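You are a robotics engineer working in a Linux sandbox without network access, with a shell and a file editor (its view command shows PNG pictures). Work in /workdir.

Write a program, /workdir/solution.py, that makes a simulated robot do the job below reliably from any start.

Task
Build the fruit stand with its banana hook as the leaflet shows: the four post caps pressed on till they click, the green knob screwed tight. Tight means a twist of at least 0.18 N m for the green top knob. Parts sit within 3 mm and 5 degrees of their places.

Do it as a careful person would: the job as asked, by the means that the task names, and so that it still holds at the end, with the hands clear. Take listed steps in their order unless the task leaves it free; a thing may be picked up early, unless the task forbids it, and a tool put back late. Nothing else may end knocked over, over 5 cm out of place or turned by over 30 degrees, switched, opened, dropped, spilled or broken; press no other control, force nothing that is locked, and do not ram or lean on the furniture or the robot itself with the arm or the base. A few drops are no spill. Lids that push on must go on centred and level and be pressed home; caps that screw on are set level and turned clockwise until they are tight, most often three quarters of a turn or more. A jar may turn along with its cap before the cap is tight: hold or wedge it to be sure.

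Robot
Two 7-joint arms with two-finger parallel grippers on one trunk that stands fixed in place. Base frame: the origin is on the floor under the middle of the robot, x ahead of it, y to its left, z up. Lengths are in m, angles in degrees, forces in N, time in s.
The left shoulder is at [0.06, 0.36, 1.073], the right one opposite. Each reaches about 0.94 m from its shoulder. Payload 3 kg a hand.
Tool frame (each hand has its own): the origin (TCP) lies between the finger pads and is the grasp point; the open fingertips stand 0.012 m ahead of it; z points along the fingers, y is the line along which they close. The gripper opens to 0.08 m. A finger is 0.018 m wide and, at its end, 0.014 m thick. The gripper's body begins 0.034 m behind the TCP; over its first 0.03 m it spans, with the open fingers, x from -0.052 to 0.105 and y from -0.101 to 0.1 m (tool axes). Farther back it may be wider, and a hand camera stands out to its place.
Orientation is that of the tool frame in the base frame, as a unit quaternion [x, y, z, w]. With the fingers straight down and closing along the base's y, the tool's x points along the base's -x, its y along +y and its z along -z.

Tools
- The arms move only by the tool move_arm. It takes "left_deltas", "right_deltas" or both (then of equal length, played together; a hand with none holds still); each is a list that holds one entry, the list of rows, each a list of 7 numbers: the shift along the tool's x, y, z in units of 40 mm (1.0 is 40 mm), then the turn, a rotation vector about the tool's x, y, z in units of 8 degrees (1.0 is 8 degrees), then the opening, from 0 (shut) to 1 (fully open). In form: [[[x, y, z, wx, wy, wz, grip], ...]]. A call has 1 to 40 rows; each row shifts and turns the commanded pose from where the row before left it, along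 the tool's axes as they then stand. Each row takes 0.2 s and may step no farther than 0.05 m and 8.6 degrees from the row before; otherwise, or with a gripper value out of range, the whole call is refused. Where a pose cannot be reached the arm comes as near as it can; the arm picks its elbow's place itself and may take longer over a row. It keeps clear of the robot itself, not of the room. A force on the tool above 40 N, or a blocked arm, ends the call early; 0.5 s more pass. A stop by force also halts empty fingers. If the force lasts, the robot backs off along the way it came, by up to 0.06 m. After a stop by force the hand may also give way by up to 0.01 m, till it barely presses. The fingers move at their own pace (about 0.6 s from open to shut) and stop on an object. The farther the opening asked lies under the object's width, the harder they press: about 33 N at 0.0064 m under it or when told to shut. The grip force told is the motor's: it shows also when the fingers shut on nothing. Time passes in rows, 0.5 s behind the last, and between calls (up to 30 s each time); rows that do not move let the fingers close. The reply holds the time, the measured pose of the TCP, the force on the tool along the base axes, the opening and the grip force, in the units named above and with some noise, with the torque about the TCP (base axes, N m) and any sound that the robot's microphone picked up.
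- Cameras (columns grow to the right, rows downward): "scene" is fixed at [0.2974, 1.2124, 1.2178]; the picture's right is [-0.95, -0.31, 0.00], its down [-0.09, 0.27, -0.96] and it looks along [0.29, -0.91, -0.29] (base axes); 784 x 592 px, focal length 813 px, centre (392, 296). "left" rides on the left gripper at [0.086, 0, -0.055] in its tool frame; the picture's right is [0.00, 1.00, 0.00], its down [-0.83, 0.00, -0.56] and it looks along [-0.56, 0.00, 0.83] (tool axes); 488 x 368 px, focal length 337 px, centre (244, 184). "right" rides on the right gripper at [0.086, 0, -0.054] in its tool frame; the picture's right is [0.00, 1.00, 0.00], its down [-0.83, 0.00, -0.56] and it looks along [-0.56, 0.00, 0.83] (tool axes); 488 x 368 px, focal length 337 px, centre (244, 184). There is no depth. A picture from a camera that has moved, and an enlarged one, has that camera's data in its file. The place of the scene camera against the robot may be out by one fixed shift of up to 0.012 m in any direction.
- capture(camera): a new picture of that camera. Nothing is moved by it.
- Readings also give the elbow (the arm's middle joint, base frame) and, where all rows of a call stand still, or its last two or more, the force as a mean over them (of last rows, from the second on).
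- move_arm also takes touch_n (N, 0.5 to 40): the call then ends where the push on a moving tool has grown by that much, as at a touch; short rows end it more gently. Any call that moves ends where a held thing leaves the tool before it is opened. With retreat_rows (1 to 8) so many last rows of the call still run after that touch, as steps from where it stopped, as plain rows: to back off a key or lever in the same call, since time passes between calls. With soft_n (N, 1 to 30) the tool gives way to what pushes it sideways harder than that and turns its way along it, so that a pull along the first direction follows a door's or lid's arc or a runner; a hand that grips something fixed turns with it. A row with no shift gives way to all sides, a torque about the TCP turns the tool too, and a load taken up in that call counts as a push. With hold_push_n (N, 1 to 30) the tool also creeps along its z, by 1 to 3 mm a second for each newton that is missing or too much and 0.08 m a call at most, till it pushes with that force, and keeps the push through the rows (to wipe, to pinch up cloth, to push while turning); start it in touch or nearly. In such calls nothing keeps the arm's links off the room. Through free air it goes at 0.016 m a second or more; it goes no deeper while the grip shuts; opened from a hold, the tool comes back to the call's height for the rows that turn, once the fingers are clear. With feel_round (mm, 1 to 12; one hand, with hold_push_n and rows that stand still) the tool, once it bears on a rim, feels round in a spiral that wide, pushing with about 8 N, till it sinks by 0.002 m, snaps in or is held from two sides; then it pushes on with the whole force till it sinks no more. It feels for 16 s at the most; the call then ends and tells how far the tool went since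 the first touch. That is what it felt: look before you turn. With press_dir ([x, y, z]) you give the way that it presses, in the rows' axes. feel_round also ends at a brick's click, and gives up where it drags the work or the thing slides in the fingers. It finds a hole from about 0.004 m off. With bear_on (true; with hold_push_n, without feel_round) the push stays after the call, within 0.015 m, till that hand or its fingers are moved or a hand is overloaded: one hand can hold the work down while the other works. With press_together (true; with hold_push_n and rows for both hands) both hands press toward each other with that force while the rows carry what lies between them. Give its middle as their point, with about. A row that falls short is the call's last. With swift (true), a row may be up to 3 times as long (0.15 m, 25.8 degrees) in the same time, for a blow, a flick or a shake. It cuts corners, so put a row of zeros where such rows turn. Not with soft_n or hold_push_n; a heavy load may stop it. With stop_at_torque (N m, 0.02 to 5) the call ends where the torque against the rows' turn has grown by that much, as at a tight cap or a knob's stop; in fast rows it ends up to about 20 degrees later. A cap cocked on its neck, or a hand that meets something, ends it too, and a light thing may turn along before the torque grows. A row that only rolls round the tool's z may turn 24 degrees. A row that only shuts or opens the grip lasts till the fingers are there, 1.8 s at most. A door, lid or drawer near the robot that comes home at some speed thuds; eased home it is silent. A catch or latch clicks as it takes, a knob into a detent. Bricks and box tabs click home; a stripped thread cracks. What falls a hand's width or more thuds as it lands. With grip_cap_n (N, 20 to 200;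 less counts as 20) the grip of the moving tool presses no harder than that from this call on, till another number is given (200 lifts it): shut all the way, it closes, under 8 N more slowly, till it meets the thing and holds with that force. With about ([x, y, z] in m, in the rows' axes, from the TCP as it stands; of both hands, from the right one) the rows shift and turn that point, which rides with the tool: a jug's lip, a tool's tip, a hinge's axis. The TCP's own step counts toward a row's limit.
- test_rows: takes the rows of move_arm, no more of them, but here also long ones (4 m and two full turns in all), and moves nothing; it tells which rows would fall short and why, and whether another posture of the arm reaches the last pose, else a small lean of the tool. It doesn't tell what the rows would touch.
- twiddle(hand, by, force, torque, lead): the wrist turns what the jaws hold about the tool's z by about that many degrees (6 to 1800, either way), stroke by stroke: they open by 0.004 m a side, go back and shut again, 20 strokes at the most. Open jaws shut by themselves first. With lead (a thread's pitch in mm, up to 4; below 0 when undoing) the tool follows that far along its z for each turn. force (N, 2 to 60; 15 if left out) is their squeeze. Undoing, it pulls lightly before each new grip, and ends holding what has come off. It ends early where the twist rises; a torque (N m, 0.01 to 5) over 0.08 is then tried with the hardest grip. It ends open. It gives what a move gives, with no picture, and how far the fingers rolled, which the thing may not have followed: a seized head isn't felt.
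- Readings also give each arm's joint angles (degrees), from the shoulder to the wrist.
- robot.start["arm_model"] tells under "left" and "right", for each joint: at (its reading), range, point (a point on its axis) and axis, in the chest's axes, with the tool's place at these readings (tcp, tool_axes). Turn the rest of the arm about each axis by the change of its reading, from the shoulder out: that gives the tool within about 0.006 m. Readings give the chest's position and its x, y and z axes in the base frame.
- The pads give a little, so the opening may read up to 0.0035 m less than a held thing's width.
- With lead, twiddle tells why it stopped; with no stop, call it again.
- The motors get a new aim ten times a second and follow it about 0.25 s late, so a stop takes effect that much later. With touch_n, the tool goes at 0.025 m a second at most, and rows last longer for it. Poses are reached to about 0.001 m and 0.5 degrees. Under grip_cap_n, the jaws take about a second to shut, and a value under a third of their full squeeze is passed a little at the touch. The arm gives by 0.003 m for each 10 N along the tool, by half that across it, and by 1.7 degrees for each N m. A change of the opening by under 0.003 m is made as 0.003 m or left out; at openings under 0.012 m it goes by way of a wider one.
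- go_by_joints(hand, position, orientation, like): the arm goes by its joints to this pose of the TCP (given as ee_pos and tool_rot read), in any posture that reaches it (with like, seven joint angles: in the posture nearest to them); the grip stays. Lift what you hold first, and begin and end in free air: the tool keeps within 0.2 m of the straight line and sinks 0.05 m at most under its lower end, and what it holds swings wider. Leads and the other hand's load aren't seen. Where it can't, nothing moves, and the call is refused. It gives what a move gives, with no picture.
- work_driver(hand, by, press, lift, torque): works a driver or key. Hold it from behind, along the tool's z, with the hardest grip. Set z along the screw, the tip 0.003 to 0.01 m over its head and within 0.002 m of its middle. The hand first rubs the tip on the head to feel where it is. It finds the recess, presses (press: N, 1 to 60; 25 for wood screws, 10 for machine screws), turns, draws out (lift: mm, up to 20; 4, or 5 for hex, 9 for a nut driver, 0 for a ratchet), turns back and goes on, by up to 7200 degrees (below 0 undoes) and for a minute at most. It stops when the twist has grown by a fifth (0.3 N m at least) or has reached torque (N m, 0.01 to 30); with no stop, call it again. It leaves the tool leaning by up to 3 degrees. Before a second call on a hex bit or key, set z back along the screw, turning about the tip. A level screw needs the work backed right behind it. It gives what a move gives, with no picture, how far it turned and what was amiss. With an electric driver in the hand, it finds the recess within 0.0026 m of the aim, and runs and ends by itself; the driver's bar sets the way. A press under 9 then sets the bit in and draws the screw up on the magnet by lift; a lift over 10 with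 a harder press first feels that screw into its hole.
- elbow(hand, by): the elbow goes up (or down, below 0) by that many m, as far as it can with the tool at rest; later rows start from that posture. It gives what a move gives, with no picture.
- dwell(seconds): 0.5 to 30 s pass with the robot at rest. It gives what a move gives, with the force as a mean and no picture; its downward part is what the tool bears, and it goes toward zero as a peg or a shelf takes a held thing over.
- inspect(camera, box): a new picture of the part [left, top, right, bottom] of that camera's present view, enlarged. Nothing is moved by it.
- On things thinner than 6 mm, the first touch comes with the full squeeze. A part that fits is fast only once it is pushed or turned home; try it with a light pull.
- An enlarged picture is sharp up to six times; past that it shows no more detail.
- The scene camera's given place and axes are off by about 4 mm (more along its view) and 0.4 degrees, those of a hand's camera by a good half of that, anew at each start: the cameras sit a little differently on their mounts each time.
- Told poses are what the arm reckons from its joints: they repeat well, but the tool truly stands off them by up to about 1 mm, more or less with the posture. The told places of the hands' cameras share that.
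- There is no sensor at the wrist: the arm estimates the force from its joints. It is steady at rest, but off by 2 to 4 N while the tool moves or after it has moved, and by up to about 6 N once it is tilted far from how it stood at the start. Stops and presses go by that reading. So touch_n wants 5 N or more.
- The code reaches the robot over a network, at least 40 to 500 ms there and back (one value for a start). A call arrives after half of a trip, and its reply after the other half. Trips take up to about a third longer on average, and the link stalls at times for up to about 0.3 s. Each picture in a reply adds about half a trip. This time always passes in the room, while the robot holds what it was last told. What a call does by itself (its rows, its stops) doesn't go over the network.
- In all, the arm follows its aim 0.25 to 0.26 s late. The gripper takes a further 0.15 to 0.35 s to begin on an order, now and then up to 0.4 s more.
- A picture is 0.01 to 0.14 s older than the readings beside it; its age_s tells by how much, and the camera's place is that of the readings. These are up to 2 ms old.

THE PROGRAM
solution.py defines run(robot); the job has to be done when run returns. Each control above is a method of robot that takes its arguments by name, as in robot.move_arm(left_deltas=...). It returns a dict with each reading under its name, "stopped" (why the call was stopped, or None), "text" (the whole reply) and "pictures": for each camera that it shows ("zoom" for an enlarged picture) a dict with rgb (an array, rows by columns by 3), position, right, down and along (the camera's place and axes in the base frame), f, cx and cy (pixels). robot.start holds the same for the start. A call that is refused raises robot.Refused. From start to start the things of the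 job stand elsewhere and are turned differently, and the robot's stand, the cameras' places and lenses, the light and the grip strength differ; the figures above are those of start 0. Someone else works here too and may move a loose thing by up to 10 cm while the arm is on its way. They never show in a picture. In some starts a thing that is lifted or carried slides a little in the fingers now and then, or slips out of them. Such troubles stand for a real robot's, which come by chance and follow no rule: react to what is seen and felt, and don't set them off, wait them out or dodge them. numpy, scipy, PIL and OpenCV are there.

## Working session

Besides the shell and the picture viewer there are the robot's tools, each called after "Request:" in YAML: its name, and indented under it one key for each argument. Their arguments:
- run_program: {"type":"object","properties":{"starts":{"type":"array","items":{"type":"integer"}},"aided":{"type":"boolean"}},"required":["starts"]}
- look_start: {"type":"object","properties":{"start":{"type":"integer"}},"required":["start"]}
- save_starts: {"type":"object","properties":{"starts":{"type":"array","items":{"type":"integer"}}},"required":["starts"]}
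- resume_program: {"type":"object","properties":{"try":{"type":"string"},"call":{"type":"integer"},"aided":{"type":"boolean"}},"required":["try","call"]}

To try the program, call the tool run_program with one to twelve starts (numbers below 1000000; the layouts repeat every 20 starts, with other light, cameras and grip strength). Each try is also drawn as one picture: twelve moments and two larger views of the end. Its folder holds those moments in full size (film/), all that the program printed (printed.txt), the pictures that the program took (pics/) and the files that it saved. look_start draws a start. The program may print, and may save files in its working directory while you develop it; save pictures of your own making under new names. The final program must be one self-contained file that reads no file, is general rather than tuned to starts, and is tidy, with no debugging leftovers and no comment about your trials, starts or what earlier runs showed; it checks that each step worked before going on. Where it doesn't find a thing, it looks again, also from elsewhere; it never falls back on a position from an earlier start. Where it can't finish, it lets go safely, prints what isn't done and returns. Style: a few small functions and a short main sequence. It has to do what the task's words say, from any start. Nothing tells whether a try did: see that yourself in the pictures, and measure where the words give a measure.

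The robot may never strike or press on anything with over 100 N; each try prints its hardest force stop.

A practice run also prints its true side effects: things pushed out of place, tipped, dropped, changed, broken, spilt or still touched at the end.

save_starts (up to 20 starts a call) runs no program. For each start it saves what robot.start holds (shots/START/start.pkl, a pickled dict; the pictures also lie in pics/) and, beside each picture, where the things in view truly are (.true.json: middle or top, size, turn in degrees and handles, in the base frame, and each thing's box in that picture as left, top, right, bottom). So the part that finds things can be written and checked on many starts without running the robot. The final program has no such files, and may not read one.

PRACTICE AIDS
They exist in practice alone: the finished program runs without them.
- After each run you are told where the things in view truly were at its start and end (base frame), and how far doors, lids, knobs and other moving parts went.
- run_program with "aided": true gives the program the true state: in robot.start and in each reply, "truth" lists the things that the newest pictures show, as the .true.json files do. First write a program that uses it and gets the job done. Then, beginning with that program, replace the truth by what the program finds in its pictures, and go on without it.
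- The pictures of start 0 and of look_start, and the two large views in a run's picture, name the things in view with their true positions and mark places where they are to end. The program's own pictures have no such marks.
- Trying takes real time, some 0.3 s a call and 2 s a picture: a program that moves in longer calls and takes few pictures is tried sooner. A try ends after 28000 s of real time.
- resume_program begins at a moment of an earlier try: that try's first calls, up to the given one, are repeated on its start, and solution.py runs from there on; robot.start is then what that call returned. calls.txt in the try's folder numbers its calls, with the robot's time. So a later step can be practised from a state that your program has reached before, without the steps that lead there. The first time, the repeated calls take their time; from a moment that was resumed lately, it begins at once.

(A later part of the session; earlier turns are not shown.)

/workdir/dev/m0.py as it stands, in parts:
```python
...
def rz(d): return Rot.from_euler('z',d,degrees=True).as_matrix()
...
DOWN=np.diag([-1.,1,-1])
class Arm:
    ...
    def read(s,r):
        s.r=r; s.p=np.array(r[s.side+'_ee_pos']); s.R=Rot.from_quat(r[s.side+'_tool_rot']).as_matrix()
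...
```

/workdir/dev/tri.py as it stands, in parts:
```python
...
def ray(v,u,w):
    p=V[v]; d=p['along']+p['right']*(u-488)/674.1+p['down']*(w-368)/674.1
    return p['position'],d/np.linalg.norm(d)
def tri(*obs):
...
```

```bash
cd /workdir
cat > dev/geo.py <<'E'
import itertools

import cv2
import numpy as np
from scipy.spatial.transform import Rotation


# ---------------------------------------------------------------- geometry (mm, degrees)

def pose(at=(0, 0, 0), yaw=0.0, turn=(0, 0, 0)):
    """A 4x4 pose: the rotation vector `turn`, then `yaw` about z, then the shift `at`."""
    T = np.eye(4)
    T[:3, :3] = (Rotation.from_rotvec([0, 0, yaw], degrees=True) * Rotation.from_rotvec(turn, degrees=True)).as_matrix()
    T[:3, 3] = at
    return T


inv = np.linalg.inv
norm = np.linalg.norm


def apply(T, points):
    return np.asarray(points, float) @ T[:3, :3].T + T[:3, 3]


def unit(v):
    return v / np.maximum(norm(v, axis=-1, keepdims=True), 1e-9)


def rotvec(T):
    return Rotation.from_matrix(T[:3, :3]).as_rotvec(degrees=True)


def yaw_of(T):
    return np.degrees(np.arctan2(T[1, 0] - T[0, 1], T[0, 0] + T[1, 1]))


def box(x, y, z):
    """A box from three ranges; a single number stands for a width around zero."""
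    return np.array([sorted(r) if np.ndim(r) else (-r / 2, r / 2) for r in (x, y, z)], float).T


def carve(block, *holes):
    """The boxes that remain of a block when the holes are cut out of it."""
    blocks = [block]
    for hole in holes:
        kept = []
        for b in blocks:
            if np.any(b[0] >= hole[1]) or np.any(b[1] <= hole[0]):
                kept.append(b)
                continue
            b = b.copy()
            for axis, side in itertools.product((2, 0, 1), (0, 1)):
                if b[0, axis] < hole[side, axis] < b[1, axis]:
                    kept.append(b.copy())
                    kept[-1][1 - side, axis] = b[side, axis] = hole[side, axis]
        blocks = kept
    return blocks


def gap(boxes, points):
    """Signed distance of each point from the nearest box."""
    d = np.maximum(boxes[:, 0] - points[:, None], points[:, None] - boxes[:, 1])
    return (norm(np.maximum(d, 0), axis=2) + np.minimum(d.max(2), 0)).min(1)


def hidden(boxes, eye, points):
    """Which points lie behind one of the boxes, seen from the eye."""
    ray = (eye - points)[:, None] + 1e-9
    a, b = (boxes[:, 0] - points[:, None]) / ray, (boxes[:, 1] - points[:, None]) / ray
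    enter, leave = np.minimum(a, b).max(2), np.maximum(a, b).min(2)
    return (np.minimum(leave, 1) > np.maximum(enter, 0)).any(1)


class Shape:
    """A solid of boxes and convex turned bodies (x, y, [(radius, z), ...]), with its edges sampled."""

    def __init__(self, boxes=(), turned=(), bevel=0.0, step=4.0):
        self.bevel = bevel
        self.blocks = np.reshape(boxes, (-1, 2, 3))
        ring = np.exp(2j * np.pi * np.arange(48) / 48)
        self.turned, cores = [], []
        for x, y, profile in turned:
            self.turned.append(np.array([(x + r * c.real, y + r * c.imag, z) for r, z in profile for c in ring]))
            r, z = np.array(profile).T
            for c in (0.4, 0.7, 0.92):
                cores.append(box(2 * c * r.max(), 2 * np.sqrt(1 - c * c) * r.max(), (z.min(), z.max())) + (x, y, 0))
        self.boxes = np.reshape([*self.blocks, *cores], (-1, 2, 3))
        self.size = self.boxes[:, 1].max(0) - self.boxes[:, 0].min(0)
        self.edges = self.sample_edges(step) if len(self.blocks) else np.zeros((0, 4, 3))

    def sample_edges(self, step):
        """Per sample: point, tangent and the normals of the two faces that meet there."""
        found = {}
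        for b, axis, i, j in itertools.product(self.blocks, range(3), (0, 1), (0, 1)):
            t, u, v = np.roll(np.eye(3), -axis, 0)
            length = b[1, axis] - b[0, axis]
            n = max(round(length / step), min(2, round(length / 2)))
            along = b[0, axis] + (np.arange(n) + 0.5) * length / max(n, 1)
            points = along[:, None] * t + b[i] * u + b[j] * v
            quadrants = [(su * u, sv * v) for su in (-1, 1) for sv in (-1, 1)]
            solid = np.array([gap(self.blocks, points + 0.05 * (p + q)) < 0 for p, q in quadrants]).T
            for point, s in zip(points, solid):
                if s.sum() == 1:
                    p, q = quadrants[s.argmax()]
                    found[tuple((point / 1.5).round())] = point, t, -p, -q
        return np.array(list(found.values()))

    def outline(self, eye):
        """Edge points and tangents as seen from the eye, the way out of the solid at each, and which are rims."""
        p, t, a, b = self.edges.transpose(1, 0, 2)
        ray = unit(eye - p)
        front_a, front_b = (a * ray).sum(1) > 0, (b * ray).sum(1) > 0
        rim = front_a != front_b
        side = unit(np.cross(t, ray))
        side *= np.sign((side * (a + b)).sum(1))[:, None]
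        out = np.where(rim[:, None], side, unit(a + b))
        seen = (front_a | front_b) & (abs((t * ray).sum(1)) < 0.97)
        rows = [(v[seen]) for v in (p + self.bevel * (out - a - b), t, out, rim)]
        for body in self.turned:
            middle = body.mean(0)
            axes = np.linalg.svd((middle - eye)[None])[2]
            local = (body - eye) @ axes.T
            hull = body[cv2.convexHull((1e3 * local[:, 1:] / local[:, :1]).astype(np.float32), returnPoints=False)[:, 0]]
            chord = np.roll(hull, -1, 0) - hull
            flat = norm(chord @ axes[1:].T, axis=1)
            run = np.concatenate([[0], np.cumsum(flat)])
            at = np.arange(0, run[-1], min(2.0, run[-1] / 30))
            k = np.searchsorted(run, at, "right") - 1
            q = hull[k] + chord[k] * ((at - run[k]) / flat[k])[:, None]
            side = unit(np.cross(chord[k], eye - q))
            side *= np.sign((side * (q - middle)).sum(1))[:, None]
            rows = [np.concatenate(v) for v in zip(rows, (q, unit(chord[k]), side, np.ones(len(q), bool)))]
        return rows


class Thing:
    def __init__(self, shape, T=None):
        self.shape, self.T = shape, T
E
cat > dev/shapes.py <<'E'


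# ---------------------------------------------------------------- the kit
# Each part's frame lies under its middle, with x along its length. The base's lies under the crate's middle.

TABLE, MAT, PLATE, POST_TOP = 740.0, 748.0, 16.0, 88.0
POSTS = [(86.0 * sx, 113.0 * sy) for sx in (1, -1) for sy in (1, -1)]
SOCKET_X, SOCKET_TOP = 128.0, 52.0
GROOVE_Y = (61.0, -61.0)
NOTCH_X = (54.0, 18.0, -18.0, -54.0)


def base_shape():
    boxes = carve(box((-103, 147), 260, (0, PLATE)), *(box(144.5, 15.5, (10, 20)) + (0, y, 0) for y in GROOVE_Y))
    boxes += carve(box(38, 48, (PLATE, SOCKET_TOP)) + (SOCKET_X, 0, 0), box(23.5, 23.5, (0, 99)) + (SOCKET_X, 0, 0))
    for x, y in POSTS:
        slots = box(10, -np.sign(y) * np.array([6, 20]), (0, 99)), box(-np.sign(x) * np.array([6, 20]), 10, (0, 99))
        boxes += [b + (x, y, 0) for b in carve(box(26, 26, (PLATE, POST_TOP)), *slots)]
    return Shape(boxes, [(x, y, [(4.5, POST_TOP), (4.5, 95), (3.2, 97)]) for x, y in POSTS], step=6.0)


BASE = base_shape()
BEARER = Shape(carve(box(140, 14, (0, 21)), *(box(19.5, 20, (14, 30)) + (x, 0, 0) for x in NOTCH_X)))
SLAT = Shape([box(208, 18, (0, 14))], bevel=1.0)
END_BOARD = Shape([box(155, 8, (0, 68))], bevel=1.0)
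LONG_BOARD = Shape([box(209, 8, (0, 34))], bevel=1.0)
CAP = Shape(turned=[(0, 0, [(16, 0), (16, 10), (14, 14), (9, 18), (0, 20)])])
MAST = Shape([box(22, 22, (0, 222)), box(13, 13, (222, 240))], [(0, 0, [(3, 240), (3, 251)])], bevel=1.0)
HOOK_ARM = Shape(carve(box((-102, 16), 26, (0, 18)), box(14, 14, (-1, 30))))
KNOB = Shape(turned=[(0, 0, [(12, 0), (12, 15)]), (0, 0, [(14, 15), (16, 18), (16, 23), (13, 26), (0, 27)])])
E
cat > dev/vis.py <<'E'


# ---------------------------------------------------------------- seeing

class View:
    """A picture with its camera's pose; `blockers` are the robot's hands as they stood."""

    def __init__(self, picture, blockers=()):
        self.rgb = np.asarray(picture["rgb"], np.float32)
        self.image = np.log(cv2.GaussianBlur(self.rgb, (0, 0), 0.8) + 25)
        self.f, self.centre = picture["f"], np.array([picture["cx"], picture["cy"]]) - 0.5
        self.T = pose(1000 * np.asarray(picture["position"]))
        self.T[:3, :3] = Rotation.from_matrix(np.transpose([picture[k] for k in ("right", "down", "along")])).as_matrix()
        self.blockers = list(blockers)

    @property
    def eye(self):
        return self.T[:3, 3]

    def project(self, points):
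        local = apply(inv(self.T), points)
        return self.centre + self.f * local[..., :2] / np.maximum(local[..., 2:], 1)

    def inside(self, uv, margin=3):
        return np.all((uv > margin) & (uv < np.array(self.image.shape[1::-1]) - 1 - margin), -1)

    def visible(self, thing, others=()):
        """The thing's edges that show in this view: points, tangents, outward ways and rim flags."""
        p, t, out, rim = thing.shape.outline(apply(inv(thing.T), self.eye))
        p, t, out = apply(thing.T, p), t @ thing.T[:3, :3].T, out @ thing.T[:3, :3].T
        keep = np.flatnonzero(self.inside(self.project(p)))
        for other in {thing, *others, *self.blockers}:
            lifted = p[keep] + (0.2 + thing.shape.bevel / 2) * out[keep] + 1.5 * unit(self.eye - p[keep])
            back = inv(other.T)
            keep = keep[~hidden(other.shape.boxes, apply(back, self.eye), apply(back, lifted))]
        return p[keep], t[keep], out[keep], rim[keep]

    def measure(self, p, t, reach):
        """Edges in the picture within `reach` of the given ones: planes' normals, distances and strengths."""
        uv = self.project(p)
        along = unit(self.project(p + 0.1 * t) - uv)
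        across = along[:, ::-1] * (1, -1)
        normal = np.cross(t, self.eye - p)
        normal = unit(normal)
        rate = ((self.project(p + 0.1 * normal) - uv) * across).sum(1) / 0.1
        span = int(np.clip(reach * np.median(abs(rate)), 3, 40)) + 2
        steps = np.arange(-span, span + 1)
        profile = 0
        for k in (-3, -1.5, 0, 1.5, 3):
            grid = (uv[:, None] + k * along[:, None] + steps[:, None] * across[:, None]).astype(np.float32)
            profile = profile + cv2.remap(self.image, grid, None, cv2.INTER_CUBIC, borderMode=cv2.BORDER_REPLICATE) / 5
        change = (profile[:, 2:] - profile[:, :-2]) / 2
        grey = change.mean(2, keepdims=True)
        slope = np.sqrt(grey[..., 0] ** 2 + 4 * ((change - grey) ** 2).mean(2))
        before, here, after = slope[:, :-2], slope[:, 1:-1], slope[:, 2:]
        peak = (here > before) & (here >= after)
        offset = steps[2:-2] + peak * 0.5 * (after - before) / np.maximum(2 * here - before - after, 1e-6)
        strength = peak * here ** 2 / (here ** 2 + 0.025 ** 2)
        best = np.argsort(-strength, 1)[:, :5]
        pick = lambda a: np.take_along_axis(a, best, 1)
        return normal, pick(offset) / rate[:, None], pick(strength), 1 / abs(rate)


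def align(views, things, frame, sigma, others=(), reach=4.0):
    """The rigid motion that lays the things' edges on those in the views, and the share of edges that then match.

    `sigma` bounds the shifts along and the turns about the axes of `frame`."""
    x, spread = np.zeros(6), np.maximum(sigma, 1e-3)
    motion, share = np.eye(4), 0.0
    for widths in (reach * np.array([0.6, 0.45, 0.3, 0.2]), reach * np.array([0.15, 0.1, 0, 0, 0])):
        moved = [Thing(thing.shape, motion @ thing.T) for thing in things]
        rows = []
        for view, thing in itertools.product(views, moved):
            p, t, _, _ = view.visible(thing, [*moved, *others])
            if len(p):
                normal, offset, strength, pixel = view.measure(p, t, max(2.5 * widths[0], 1.5))
                p, normal = apply(inv(frame), p), normal @ frame[:3, :3]
                J = np.hstack([normal, np.radians(np.cross(p, normal))])
                rows.append((J, offset + (J @ x)[:, None], strength, pixel))
        if not rows:
            break
        J, offset, strength, pixel = map(np.concatenate, zip(*rows))
        for width in np.repeat(widths, 3):
            tolerance = np.hypot(width, 0.15 + 0.5 * pixel)
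            miss = offset - (J @ x)[:, None]
            weight = strength * np.exp(-0.5 * (miss / tolerance[:, None]) ** 2)
            total = weight.sum(1)
            trust = 0.25 / (total + 0.15) / tolerance ** 2
            H = (J.T * trust * total) @ J + np.diag(spread ** -2)
            x = x + np.linalg.solve(H, J.T @ (trust * (weight * miss).sum(1)) - x / spread ** 2)
        motion = frame @ pose(x[:3], turn=x[3:]) @ inv(frame)
        share = float(np.mean(weight.max(1) > 0.2))
    return motion, share
E
cat > dev/util.py <<'E'
import pickle,glob,json,sys
from PIL import Image
def draw(view,things,others=(),scale=2,col=(255,0,255)):
    im=cv2.resize(view.rgb.astype(np.uint8),None,fx=scale,fy=scale,interpolation=cv2.INTER_CUBIC)
    for th in things:
        p,t,o,r=view.visible(th,[*things,*others])
        for u in view.project(p): cv2.circle(im,tuple(np.round(((u+.5)*scale-.5)*16).astype(int)),16,col,-1,cv2.LINE_AA,4)
    return im
def sheet(ims,cols,name='/workdir/pics/m.png'):
    h=max(i.shape[0] for i in ims);w=max(i.shape[1] for i in ims)
    M=np.zeros((h*((len(ims)+cols-1)//cols),w*cols,3),np.uint8)
    for k,i in enumerate(ims): M[(k//cols)*h:(k//cols)*h+i.shape[0],(k%cols)*w:(k%cols)*w+i.shape[1]]=i
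    Image.fromarray(M).save(name)
np.set_printoptions(precision=2,suppress=True,linewidth=200)
def edge_stats(pairs,shape,minn=8):
    """pairs: (view, thing, others). Per straight edge of the shape, its offset."""
    E=shape.edges; acc={}
    for view,th,others in pairs:
        p,t,o,r=view.visible(th,others)
        if not len(p): continue
        n,off,st,px=view.measure(p,t,2.0)
        k=(st*np.exp(-.5*(off/1.2)**2)).argmax(1);off=off[np.arange(len(k)),k];st=st[np.arange(len(k)),k]
        pl=apply(inv(th.T),p);nl=n@th.T[:3,:3];tl=t@th.T[:3,:3]
        for a,b,c,d,s,q in zip(pl,nl,tl,off,st,px):
            if not len(E): continue
            e=E[norm(E[:,0]-a,axis=1).argmin()]
            if norm(e[0]-a)>1.5 or s<.3 or abs(c@e[1])<.99: continue
            acc.setdefault(tuple(e[0]*(1-e[1]))+tuple(e[1]),[]).append((b,d,q))
    # plane offsets: unknown per (axis, coordinate)
    keys={};rows=[]
    for k,v in acc.items():
        for b,d,q in v:
            rows.append(([(keys.setdefault((ax,round(k[ax],2)),len(keys)),b[ax]) for ax in range(3) if not k[3+ax]],d,q))
    A=np.zeros((len(rows),len(keys)));y=np.array([r[1] for r in rows]);q=np.array([r[2] for r in rows])
    for i,r in enumerate(rows):
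        for j,c in r[0]:A[i,j]=c
    x=np.zeros(len(keys))
    for s in(1,.6,.4,.3,.3,.3):
        w=1/(1+((y-A@x)/s)**2)/(q+.3)**2;x=np.linalg.solve((A.T*w)@A+.3*np.eye(len(keys)),A.T@(w*y))
    for ax in range(3):
        print('xyz'[ax],' '.join(f'{k[1]}>{k[1]+x[j]:.2f}({int((A[:,j]**2).sum())})' for k,j in sorted(keys.items()) if k[0]==ax))
E
cat > dev/t1.py <<'E'
for f in('geo','shapes','vis','util'): exec(open(f'/workdir/dev/{f}.py').read())
import time
log=pickle.load(open(glob.glob('/workdir/runs/005*/log.pkl')[0],'rb'))
base=Thing(BASE,pose([710,33,740],1)@pose([-22,0,0]))
print(len(BASE.edges),len(BASE.boxes))
pairs=[];ims=[]
for l in log:
    v=View(l['pic']);t=time.time();T0=v.T.copy()
    M,s=align([v],[base],base.T,[4,4,4,.5,.5,1],reach=6)
    v.T=inv(M)@v.T
    M,s=align([v],[base],base.T,[4,4,4,.5,.5,1],reach=2)
    v.T=inv(M)@v.T
    D=inv(T0)@v.T
    print(l['side'],int(v.f),round(s,2),v.T[:3,3]-T0[:3,3],D[:3,3],rotvec(D),round(time.time()-t,2))
    pairs.append((v,base,[]));ims.append(draw(v,[base]))
edge_stats(pairs,BASE)
sheet([ims[i] for i in(0,5,22,35)],2)
E
python3 dev/t1.py
```

```text
1023 42Traceback (most recent call last):
  File "/workdir/dev/t1.py", line 9, in <module>
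    M,s=align([v],[base],base.T,[4,4,4,.5,.5,1],reach=6)
        ~~~~~^^^^^^^^^^^^^^^^^^^^^^^^^^^^^^^^^^^^^^^^^^^
  File "<string>", line 74, in align
  File "<string>", line 29, in visible
  File "<string>", line 130, in outline
IndexError: index 52 is out of bounds for axis 0 with size 52
```

View /workdir/pics/m.png

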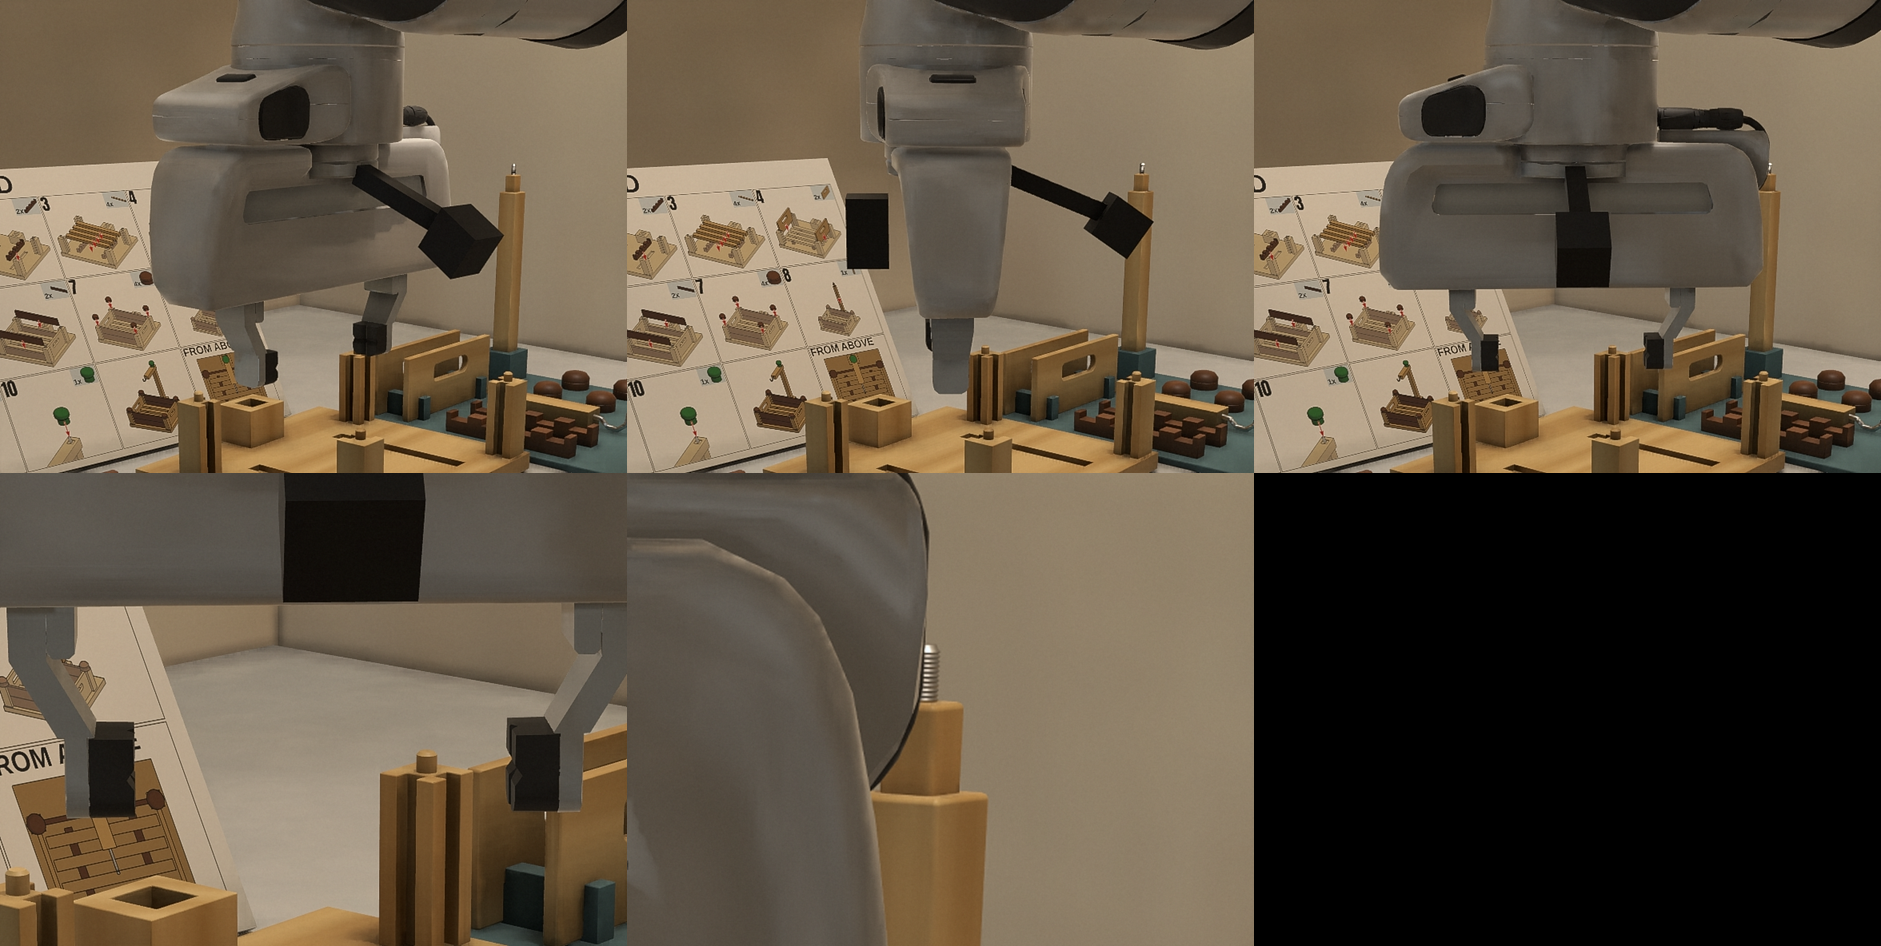

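```bash
cd /workdir; sed -i 's/at = np.arange(0, run\[-1\], min(2.0, run\[-1\] \/ 30))/at = np.linspace(0, run[-1], max(30, int(run[-1] \/ 2)), endpoint=False)/' dev/geo.py; python3 dev/t1.py
```

```text
1023 42
right 337 0.8 [-1.85  3.12 -1.09] [ 3.12 -2.14 -0.14] [ 0.31 -0.61 -0.31] 0.04
right 674 0.82 [ 4.68 -1.55  2.75] [-1.54  5.42  0.36] [ 1.66  0.3  -0.1 ] 0.02
right 337 0.76 [-2.62  1.3  -0.48] [ 1.32 -2.58 -0.63] [ 0.12 -0.37 -0.19] 0.04
right 674 0.81 [-0.01 -4.02 -5.12] [-4.02 -2.13  4.66] [0.7  0.74 0.34] 0.02
right 337 0.83 [1.   0.08 0.42] [0.77 0.77 0.02] [ 0.88 -0.15  0.02] 0.04
right 674 0.92 [ 0.39 -5.39  3.32] [-3.53  5.25 -0.45] [1.63 0.67 0.59] 0.02
right 337 0.83 [1.47 0.97 0.28] [ 1.47 -0.65 -0.77] [ 0.46 -0.17 -0.01] 0.03
right 674 0.88 [-2.73 -5.35  2.17] [-2.73  5.64  1.21] [1.75 0.62 0.11] 0.02
right 337 0.79 [ 0.49 -1.56  0.27] [-1.45 -0.48 -0.65] [ 0.68  0.21 -0.02] 0.04
right 674 0.85 [-1.68 -3.25 -1.09] [-1.09 -3.51 -1.06] [ 0.    0.2  -0.01] 0.02
right 337 0.79 [-0.86 -5.97 -1.97] [ 0.85 -6.04 -1.74] [-0.38  0.02 -0.19] 0.03
right 674 0.95 [0.74 1.1  2.8 ] [-0.74  2.49 -1.69] [ 1.22  0.26 -0.33] 0.02
right 337 0.72 [-0.32 -2.51 -0.7 ] [ 0.31 -2.58 -0.39] [ 0.36  0.08 -0.06] 0.04
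right 674 0.77 [-2.5  -2.94 -8.02] [ 2.47 -5.96  6.14] [-0.14 -0.1  -0.07] 0.02
right 337 0.73 [-1.73 -1.72 -0.81] [ 0.01 -2.57 -0.04] [ 0.46 -0.25 -0.41] 0.03
right 674 0.93 [-0.44 -4.97  0.29] [-3.19 -3.53 -1.54] [ 0.22  0.39 -0.27] 0.01
right 337 0.84 [-2.06 -0.02  0.99] [-0.02 -1.76 -1.46] [ 0.68 -0.13  0.02] 0.03
right 674 0.44 [-1.78  7.62  1.6 ] [ 7.63 -1.32 -1.95] [ 0.27 -0.31  2.18] 0.01
right 337 0.73 [-1.29  1.1  -3.46] [ 1.11 -3.    2.14] [ 0.44 -0.09 -0.08] 0.04
right 674 1.0 [ 1.93  0.7  -1.86] [0.7  0.55 2.62] [ 0.07 -0.01 -0.01] 0.01
left 337 0.82 [ 6.47 -2.55 -3.39] [-2.56  3.45  6.43] [ 0.53  0.81 -0.27] 0.04
left 674 0.81 [10.89  2.69 -1.1 ] [2.69 8.38 7.04] [ 1.55  0.01 -0.47] 0.03
left 337 0.74 [ 2.31 -1.92 -5.02] [-1.92  0.04  5.52] [-0.1   0.91 -0.33] 0.04
left 674 0.9 [ 5.07  4.02 -9.81] [ 4.02  0.6  11.02] [ 0.64 -0.38 -0.97] 0.02
left 337 0.82 [ 4.89  3.27 -2.95] [-1.2   3.1   5.68] [ 0.74  0.41 -0.58] 0.04
left 674 0.89 [ 3.93  8.92 -0.31] [3.48 7.34 5.4 ] [ 1.43 -0.48 -1.31] 0.02
left 337 0.76 [ 1.25  0.01 -4.76] [-1.22 -2.65  3.96] [-0.42  0.39 -0.61] 0.03
left 674 0.88 [-2.77  9.61 -1.36] [2.88 7.19 6.47] [ 1.7  -0.36 -0.7 ] 0.02
left 337 0.78 [ 5.39 -2.01 -3.59] [2.39 2.3  5.91] [ 0.48  0.16 -0.46] 0.04
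left 674 0.86 [-0.12 -4.34 -3.59] [-3.15  0.44  4.65] [ 0.09  1.2  -0.38] 0.02
left 337 0.79 [ 2.87 -1.87 -4.1 ] [ 2.87 -0.76  4.45] [ 0.06  0.13 -0.49] 0.03
left 674 0.95 [ 3.71 -3.44 -3.5 ] [3.71 0.88 4.83] [ 0.32  0.02 -0.41] 0.02
left 337 0.75 [ 1.84 -1.71 -4.9 ] [ 1.82 -0.45  5.18] [ 0.19  0.25 -0.56] 0.04
left 674 0.83 [ -0.14  -1.68 -12.31] [-0.16 -3.55 11.91] [-0.3   0.34 -0.5 ] 0.02
left 337 0.75 [ 0.78 -1.29 -5.77] [-0.36 -0.48  5.93] [ 0.06  0.57 -0.45] 0.03
left 674 1.0 [ 2.59  2.37 -4.78] [ 3.51 -1.39  4.58] [-0.12 -0.16 -0.34] 0.01
left 337 0.79 [ 2.26  0.42 -4.39] [0.42 1.1  4.81] [ 0.42  0.18 -0.62] 0.03
left 674 0.45 [2.98 5.36 1.76] [ 5.35  3.33 -0.97] [ 0.17 -0.24  1.57] 0.01
left 337 0.71 [ 5.27  1.24 -6.04] [1.24 0.91 7.97] [ 0.49 -0.02 -0.63] 0.03
left 674 1.0 [ 3.71 -0.53 -5.84] [-0.53 -0.27  6.91] [-0.13  0.43 -0.48] 0.01
x -103.0>-103.07(1014) -99.0>-98.86(378) -91.0>-90.56(228) -81.0>-81.19(278) -80.0>-79.58(38) -73.0>-72.98(720) -72.25>-71.26(126) 72.25>71.95(105) 73.0>72.98(576) 80.0>79.92(24) 81.0>81.64(125) 91.0>90.45(109) 99.0>98.74(117) 109.0>108.07(128) 116.25>116.96(42) 139.75>138.94(26) 147.0>147.42(247)
y -130.0>-130.40(481) -126.0>-125.89(224) -118.0>-117.64(138) -108.0>-108.53(150) -107.0>-106.79(26) -100.0>-100.14(575) -68.75>-68.54(538) -53.25>-53.19(566) -24.0>-24.17(229) -11.75>-11.24(56) 11.75>11.21(57) 24.0>24.13(246) 53.25>53.20(572) 68.75>68.53(549) 100.0>100.12(590) 107.0>106.77(28) 108.0>108.49(160) 118.0>117.61(145) 126.0>125.97(230) 130.0>130.30(485)
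z 0.0>0.63(38) 16.0>16.12(862) 52.0>52.46(228) 88.0>87.25(323)
```

View /workdir/pics/m.png

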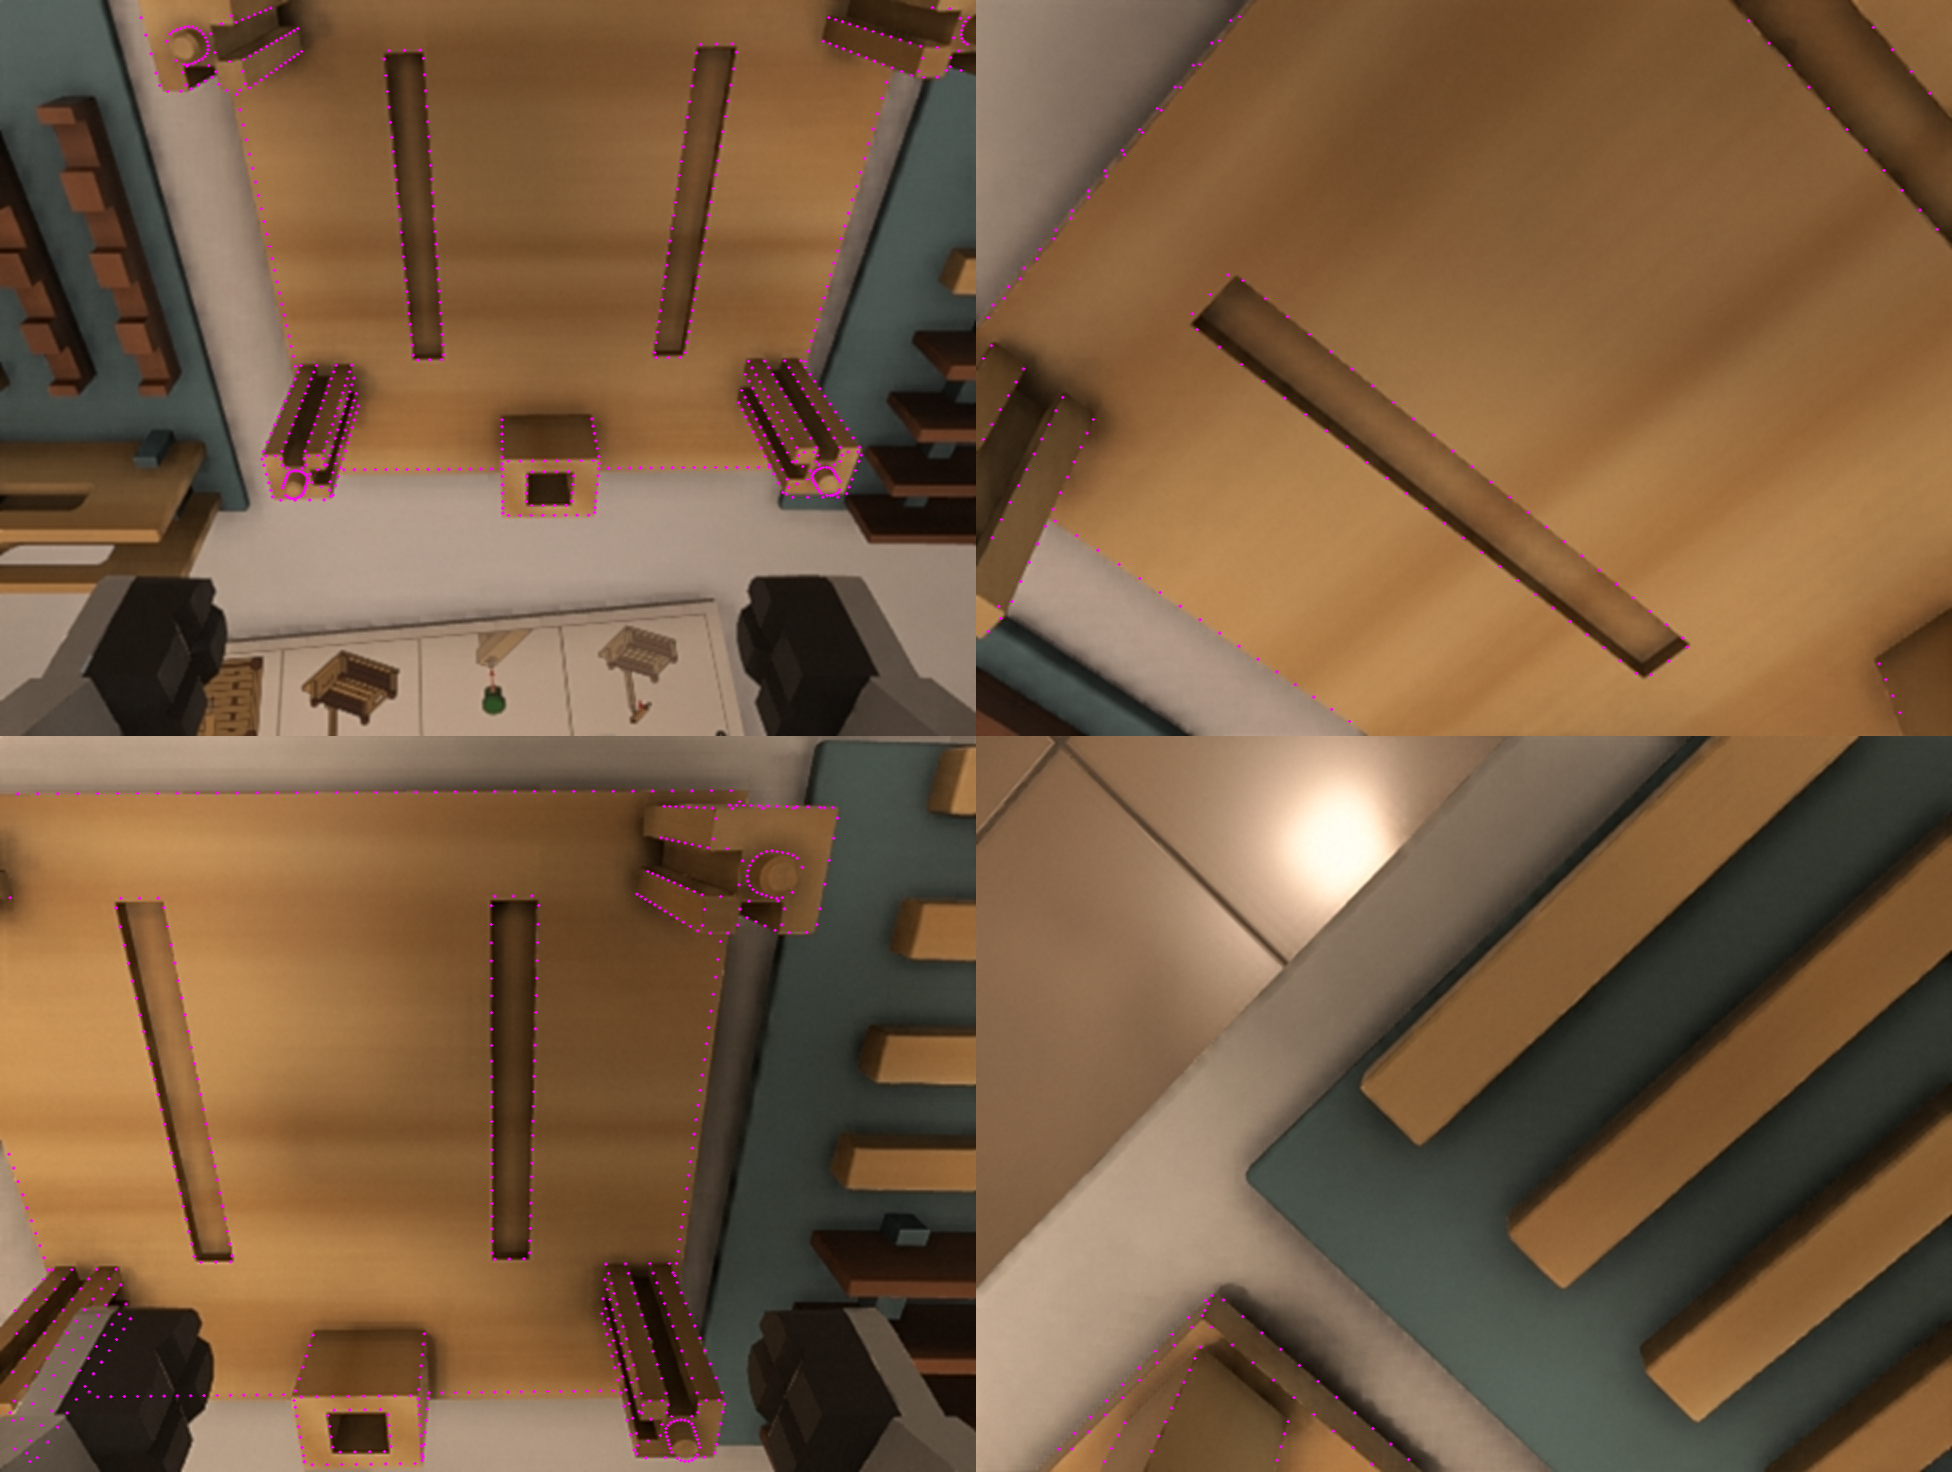

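```bash
cd /workdir; cat >> dev/util.py <<'E'
HAND=Shape([box((-11,11),(36,56),(-13,12.5)),box((-11,11),(-56,-36),(-13,12.5)),box(24,(44,70),(-40,0)),box(24,(-70,-44),(-40,0))])
def hand_of(l):
    T=pose(l['p']*1000);T[:3,:3]=l['R'];return T
def bundle(log,things,iters=8,planes=True,useee=False,fs=.01,vs=(.5,.05),off=1.5,free=(3,3,1e-3,1e-3,1e-3,1),w0=2.0,show=True):
    views=[View(l['pic'],[Thing(HAND,hand_of(l))] if 'p' in l else []) for l in log]
    if useee:
        for v,l in zip(views,log): v.T[:3,3]=apply(hand_of(l),[85.5,0,-54.8])
    T0=[v.T.copy() for v in views];f0=[v.f for v in views];B0=[t.T.copy() for t in things]
    keys={};sig=[]
    def key(k,s):
        if k not in keys: keys[k]=len(keys);sig.append(s)
        return keys[k]
    ci={s:[key((s,i),q) for i,q in enumerate([3,3,3,.4,.4,.4,fs,off,off,off])] for s in sorted({l['side'] for l in log})}
    vi=[[key((n,i),vs[i//3]) for i in range(6)] for n in range(len(log))]
    ti=[[key(('t',n,i),free[i]) for i in range(6)] for n in range(len(things))]
    for th in things:
        for e in th.shape.edges:
            for ax in range(3):
                if not e[1][ax]: key((id(th.shape),ax,round(e[0][ax],2)),.7 if planes else 1e-3)
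    x=np.zeros(len(keys));sig_=np.array(sig)
    for it in range(iters):
        for v,l,T,f,j in zip(views,log,T0,f0,vi):
            c=x[ci[l['side']]];v.T=pose(c[7:])@T@pose(c[:3]+x[j[:3]],turn=c[3:6]+x[j[3:]]);v.f=f*(1+c[6])
        for th,B,j in zip(things,B0,ti): th.T=B@pose(x[j[:3]],turn=x[j[3:]])
        width=w0*.65**it
        H=np.diag(sig_**-2);g=-x/sig_**2;cnt=np.zeros(len(x));rs=[]
        for v,l,j in zip(views,log,vi):
            for th,tj in zip(things,ti):
                p,t,o,r=v.visible(th,things)
                if not len(p):continue
                n,of,st,px=v.measure(p,t,max(2,2.5*width))
                pc=apply(inv(v.T),p);nc=n@v.T[:3,:3];pl=apply(inv(th.T),p);nl=n@th.T[:3,:3];tl=t@th.T[:3,:3]
                J=np.zeros((len(p),len(x)));Jc=-np.hstack([nc,np.radians(np.cross(pc,nc))])
                J[:,j]=Jc;J[:,ci[l['side']]]=np.hstack([Jc,(nc[:,:2]*pc[:,:2]).sum(1)[:,None],-n]);J[:,tj]=np.hstack([nl,np.radians(np.cross(pl,nl))])
                P=np.zeros_like(J);E=th.shape.edges;ok=np.ones(len(p))
                if len(E):
                    d=norm(E[None,:,0]-pl[:,None],axis=2)+5*(abs(tl@E[:,1].T)<.999);k=d.argmin(1)
                    for i,e in enumerate(E[k]):
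                        if d[i,k[i]]>1.6: ok[i]=0;continue
                        for ax in range(3):
                            if not e[1][ax]:P[i,keys[(id(th.shape),ax,round(e[0][ax],2))]]=nl[i,ax]
                J+=P;miss=of-(P@x)[:,None];tol=np.hypot(width,.1+.5*px)
                w=st*np.exp(-.5*(miss/tol[:,None])**2)*ok[:,None];tot=w.sum(1);tr=.25/(tot+.15)/tol**2
                H+=(J.T*tr*tot)@J;g+=J.T@(tr*(w*miss).sum(1));cnt+=(P**2).T@(tot>.2);rs+=list(((w*miss).sum(1)/(tot+1e-9)/px)[tot>.2])
        x=x+np.linalg.solve(H,g)
    sd=np.sqrt(np.diag(inv(H)))
    print('rms px',np.std(rs).round(3),len(rs))
    for s in ci: print(s,'mount',x[ci[s][:6]],'f%',(x[ci[s][6]]*100).round(2),'off',x[ci[s][7:]],'sd',sd[ci[s]])
    print('view resid',np.std([x[j] for j in vi],0))
    for th in things: print(th.T[:3,3],yaw_of(th.T).round(2),end=' | ')
    print()
    if planes:
      for sh in {id(t.shape):t.shape for t in things}.values():
        for ax in range(3): print('xyz'[ax],' '.join(f'{k[2]}>{k[2]+x[j]:.2f}({int(cnt[j])})' for k,j in sorted((k,j) for k,j in keys.items() if k[:2]==(id(sh),ax)) if cnt[j]>3))
    return views,np.array([x[j] for j in vi])
E
cat > dev/t1.py <<'E'
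for f in('geo','shapes','vis','util'): exec(open(f'/workdir/dev/{f}.py').read())
log=pickle.load(open(glob.glob('/workdir/runs/005*/log.pkl')[0],'rb'))
for ee in(0,1):
    base=Thing(BASE,pose([710,33,740],1)@pose([-22,0,0]))
    v,r=bundle(log,[base],iters=10,useee=ee,w0=3)
log=pickle.load(open(glob.glob('/workdir/runs/003*/log.pkl')[0],'rb'))
base=Thing(BASE,pose([701,20,740],3)@pose([-22,0,0]))
v,r=bundle(log,[base],iters=10,w0=3)
E
python3 dev/t1.py
```

```text
rms px 0.346 10933
left mount [ 0.37 -1.94  6.94 -0.15  0.29 -0.33] f% -0.26 off [ 0.92  0.22 -0.09] sd [0.25 0.5  0.84 0.04 0.05 0.06 0.   1.01 1.01 0.94]
right mount [ 1.28 -2.8   1.22  0.16 -0.16  0.09] f% -0.26 off [-0.76 -0.28 -0.37] sd [0.25 0.49 0.84 0.04 0.05 0.06 0.   1.01 1.01 0.94]
view resid [0.21 0.28 0.21 0.02 0.01 0.01]
[687.35  32.86 740.  ] 0.8 | 
x -103.0>-102.68(889) -99.0>-98.53(352) -91.0>-90.25(221) -81.0>-80.96(262) -80.0>-79.44(37) -73.0>-72.64(609) -72.25>-71.06(122) 72.25>70.94(104) 73.0>72.67(512) 80.0>79.29(21) 81.0>81.27(99) 91.0>90.08(86) 99.0>98.42(90) 109.0>107.36(123) 116.25>116.57(42) 139.75>139.18(26) 147.0>148.72(252)
y -130.0>-130.84(459) -126.0>-125.66(204) -118.0>-117.33(130) -108.0>-108.23(138) -107.0>-106.64(23) -100.0>-99.88(466) -68.75>-68.10(522) -53.25>-52.80(562) -24.0>-24.09(212) -11.75>-11.29(56) 11.75>11.27(57) 24.0>24.05(221) 53.25>52.78(563) 68.75>68.03(533) 100.0>99.92(494) 107.0>106.50(25) 108.0>108.23(151) 118.0>117.33(127) 126.0>125.80(213) 130.0>130.95(499)
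z 0.0>0.70(33) 16.0>16.79(889) 52.0>52.20(209) 88.0>86.41(279)
rms px 0.349 10921
left mount [ 0.41 -1.53  6.39 -0.14  0.28 -0.31] f% -0.32 off [-0.    0.33 -0.9 ] sd [0.25 0.5  0.84 0.04 0.05 0.06 0.   1.01 1.01 0.94]
right mount [ 1.26 -2.88  1.39  0.15 -0.16  0.11] f% -0.29 off [-0.   -0.28 -0.4 ] sd [0.25 0.49 0.84 0.04 0.05 0.06 0.   1.01 1.01 0.94]
view resid [0.32 0.4  0.31 0.02 0.02 0.01]
[688.02  32.41 740.  ] 0.78 | 
x -103.0>-102.70(891) -99.0>-98.55(352) -91.0>-90.28(221) -81.0>-80.98(260) -80.0>-79.46(37) -73.0>-72.67(611) -72.25>-71.08(122) 72.25>70.97(104) 73.0>72.69(507) 80.0>79.31(20) 81.0>81.28(98) 91.0>90.11(83) 99.0>98.44(89) 109.0>107.38(123) 116.25>116.58(42) 139.75>139.20(26) 147.0>148.76(253)
y -130.0>-130.88(462) -126.0>-125.70(203) -118.0>-117.37(130) -108.0>-108.25(138) -107.0>-106.67(22) -100.0>-99.90(462) -68.75>-68.12(522) -53.25>-52.82(562) -24.0>-24.09(213) -11.75>-11.29(57) 11.75>11.28(58) 24.0>24.06(226) 53.25>52.80(563) 68.75>68.06(533) 100.0>99.94(488) 107.0>106.52(24) 108.0>108.26(151) 118.0>117.36(127) 126.0>125.82(214) 130.0>130.98(498)
z 0.0>0.74(34) 16.0>16.83(891) 52.0>52.26(210) 88.0>86.45(275)
rms px 0.397 5015
left mount [ 2.96 -0.06  1.85 -0.18 -0.09  0.06] f% -0.09 off [-0.23 -0.18 -0.39] sd [0.67 0.95 1.3  0.08 0.09 0.08 0.   1.06 1.04 1.35]
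right mount [-1.03  0.57  3.89  0.19  0.14  0.16] f% -0.06 off [ 0.17  0.22 -0.4 ] sd [0.31 0.39 0.68 0.04 0.05 0.07 0.   1.05 1.03 0.68]
view resid [0.21 0.11 0.19 0.01 0.01 0.01]
[679.09  18.67 740.  ] 2.94 | 
x -103.0>-102.47(238) -99.0>-98.35(115) -91.0>-90.22(84) -81.0>-80.88(80) -80.0>-79.47(15) -73.0>-72.52(358) -72.25>-71.09(45) 72.25>71.01(52) 73.0>72.63(371) 80.0>79.48(19) 81.0>81.10(66) 91.0>90.28(61) 99.0>98.53(95) 109.0>107.32(83) 116.25>116.24(24) 139.75>139.19(22) 147.0>148.20(181)
y -130.0>-130.73(414) -126.0>-125.62(217) -118.0>-117.37(116) -108.0>-108.09(110) -107.0>-106.59(19) -100.0>-99.80(299) -68.75>-68.08(211) -53.25>-52.75(217) -24.0>-23.99(108) -11.75>-11.30(27) 11.75>11.66(25) 24.0>24.10(83) 53.25>52.66(165) 68.75>68.00(161) 100.0>99.86(89) 107.0>106.59(9) 108.0>107.94(39) 118.0>117.29(17) 126.0>125.70(29) 130.0>130.50(112)
z 0.0>-1.52(34) 16.0>17.80(374) 52.0>52.81(100) 88.0>87.07(111)
```

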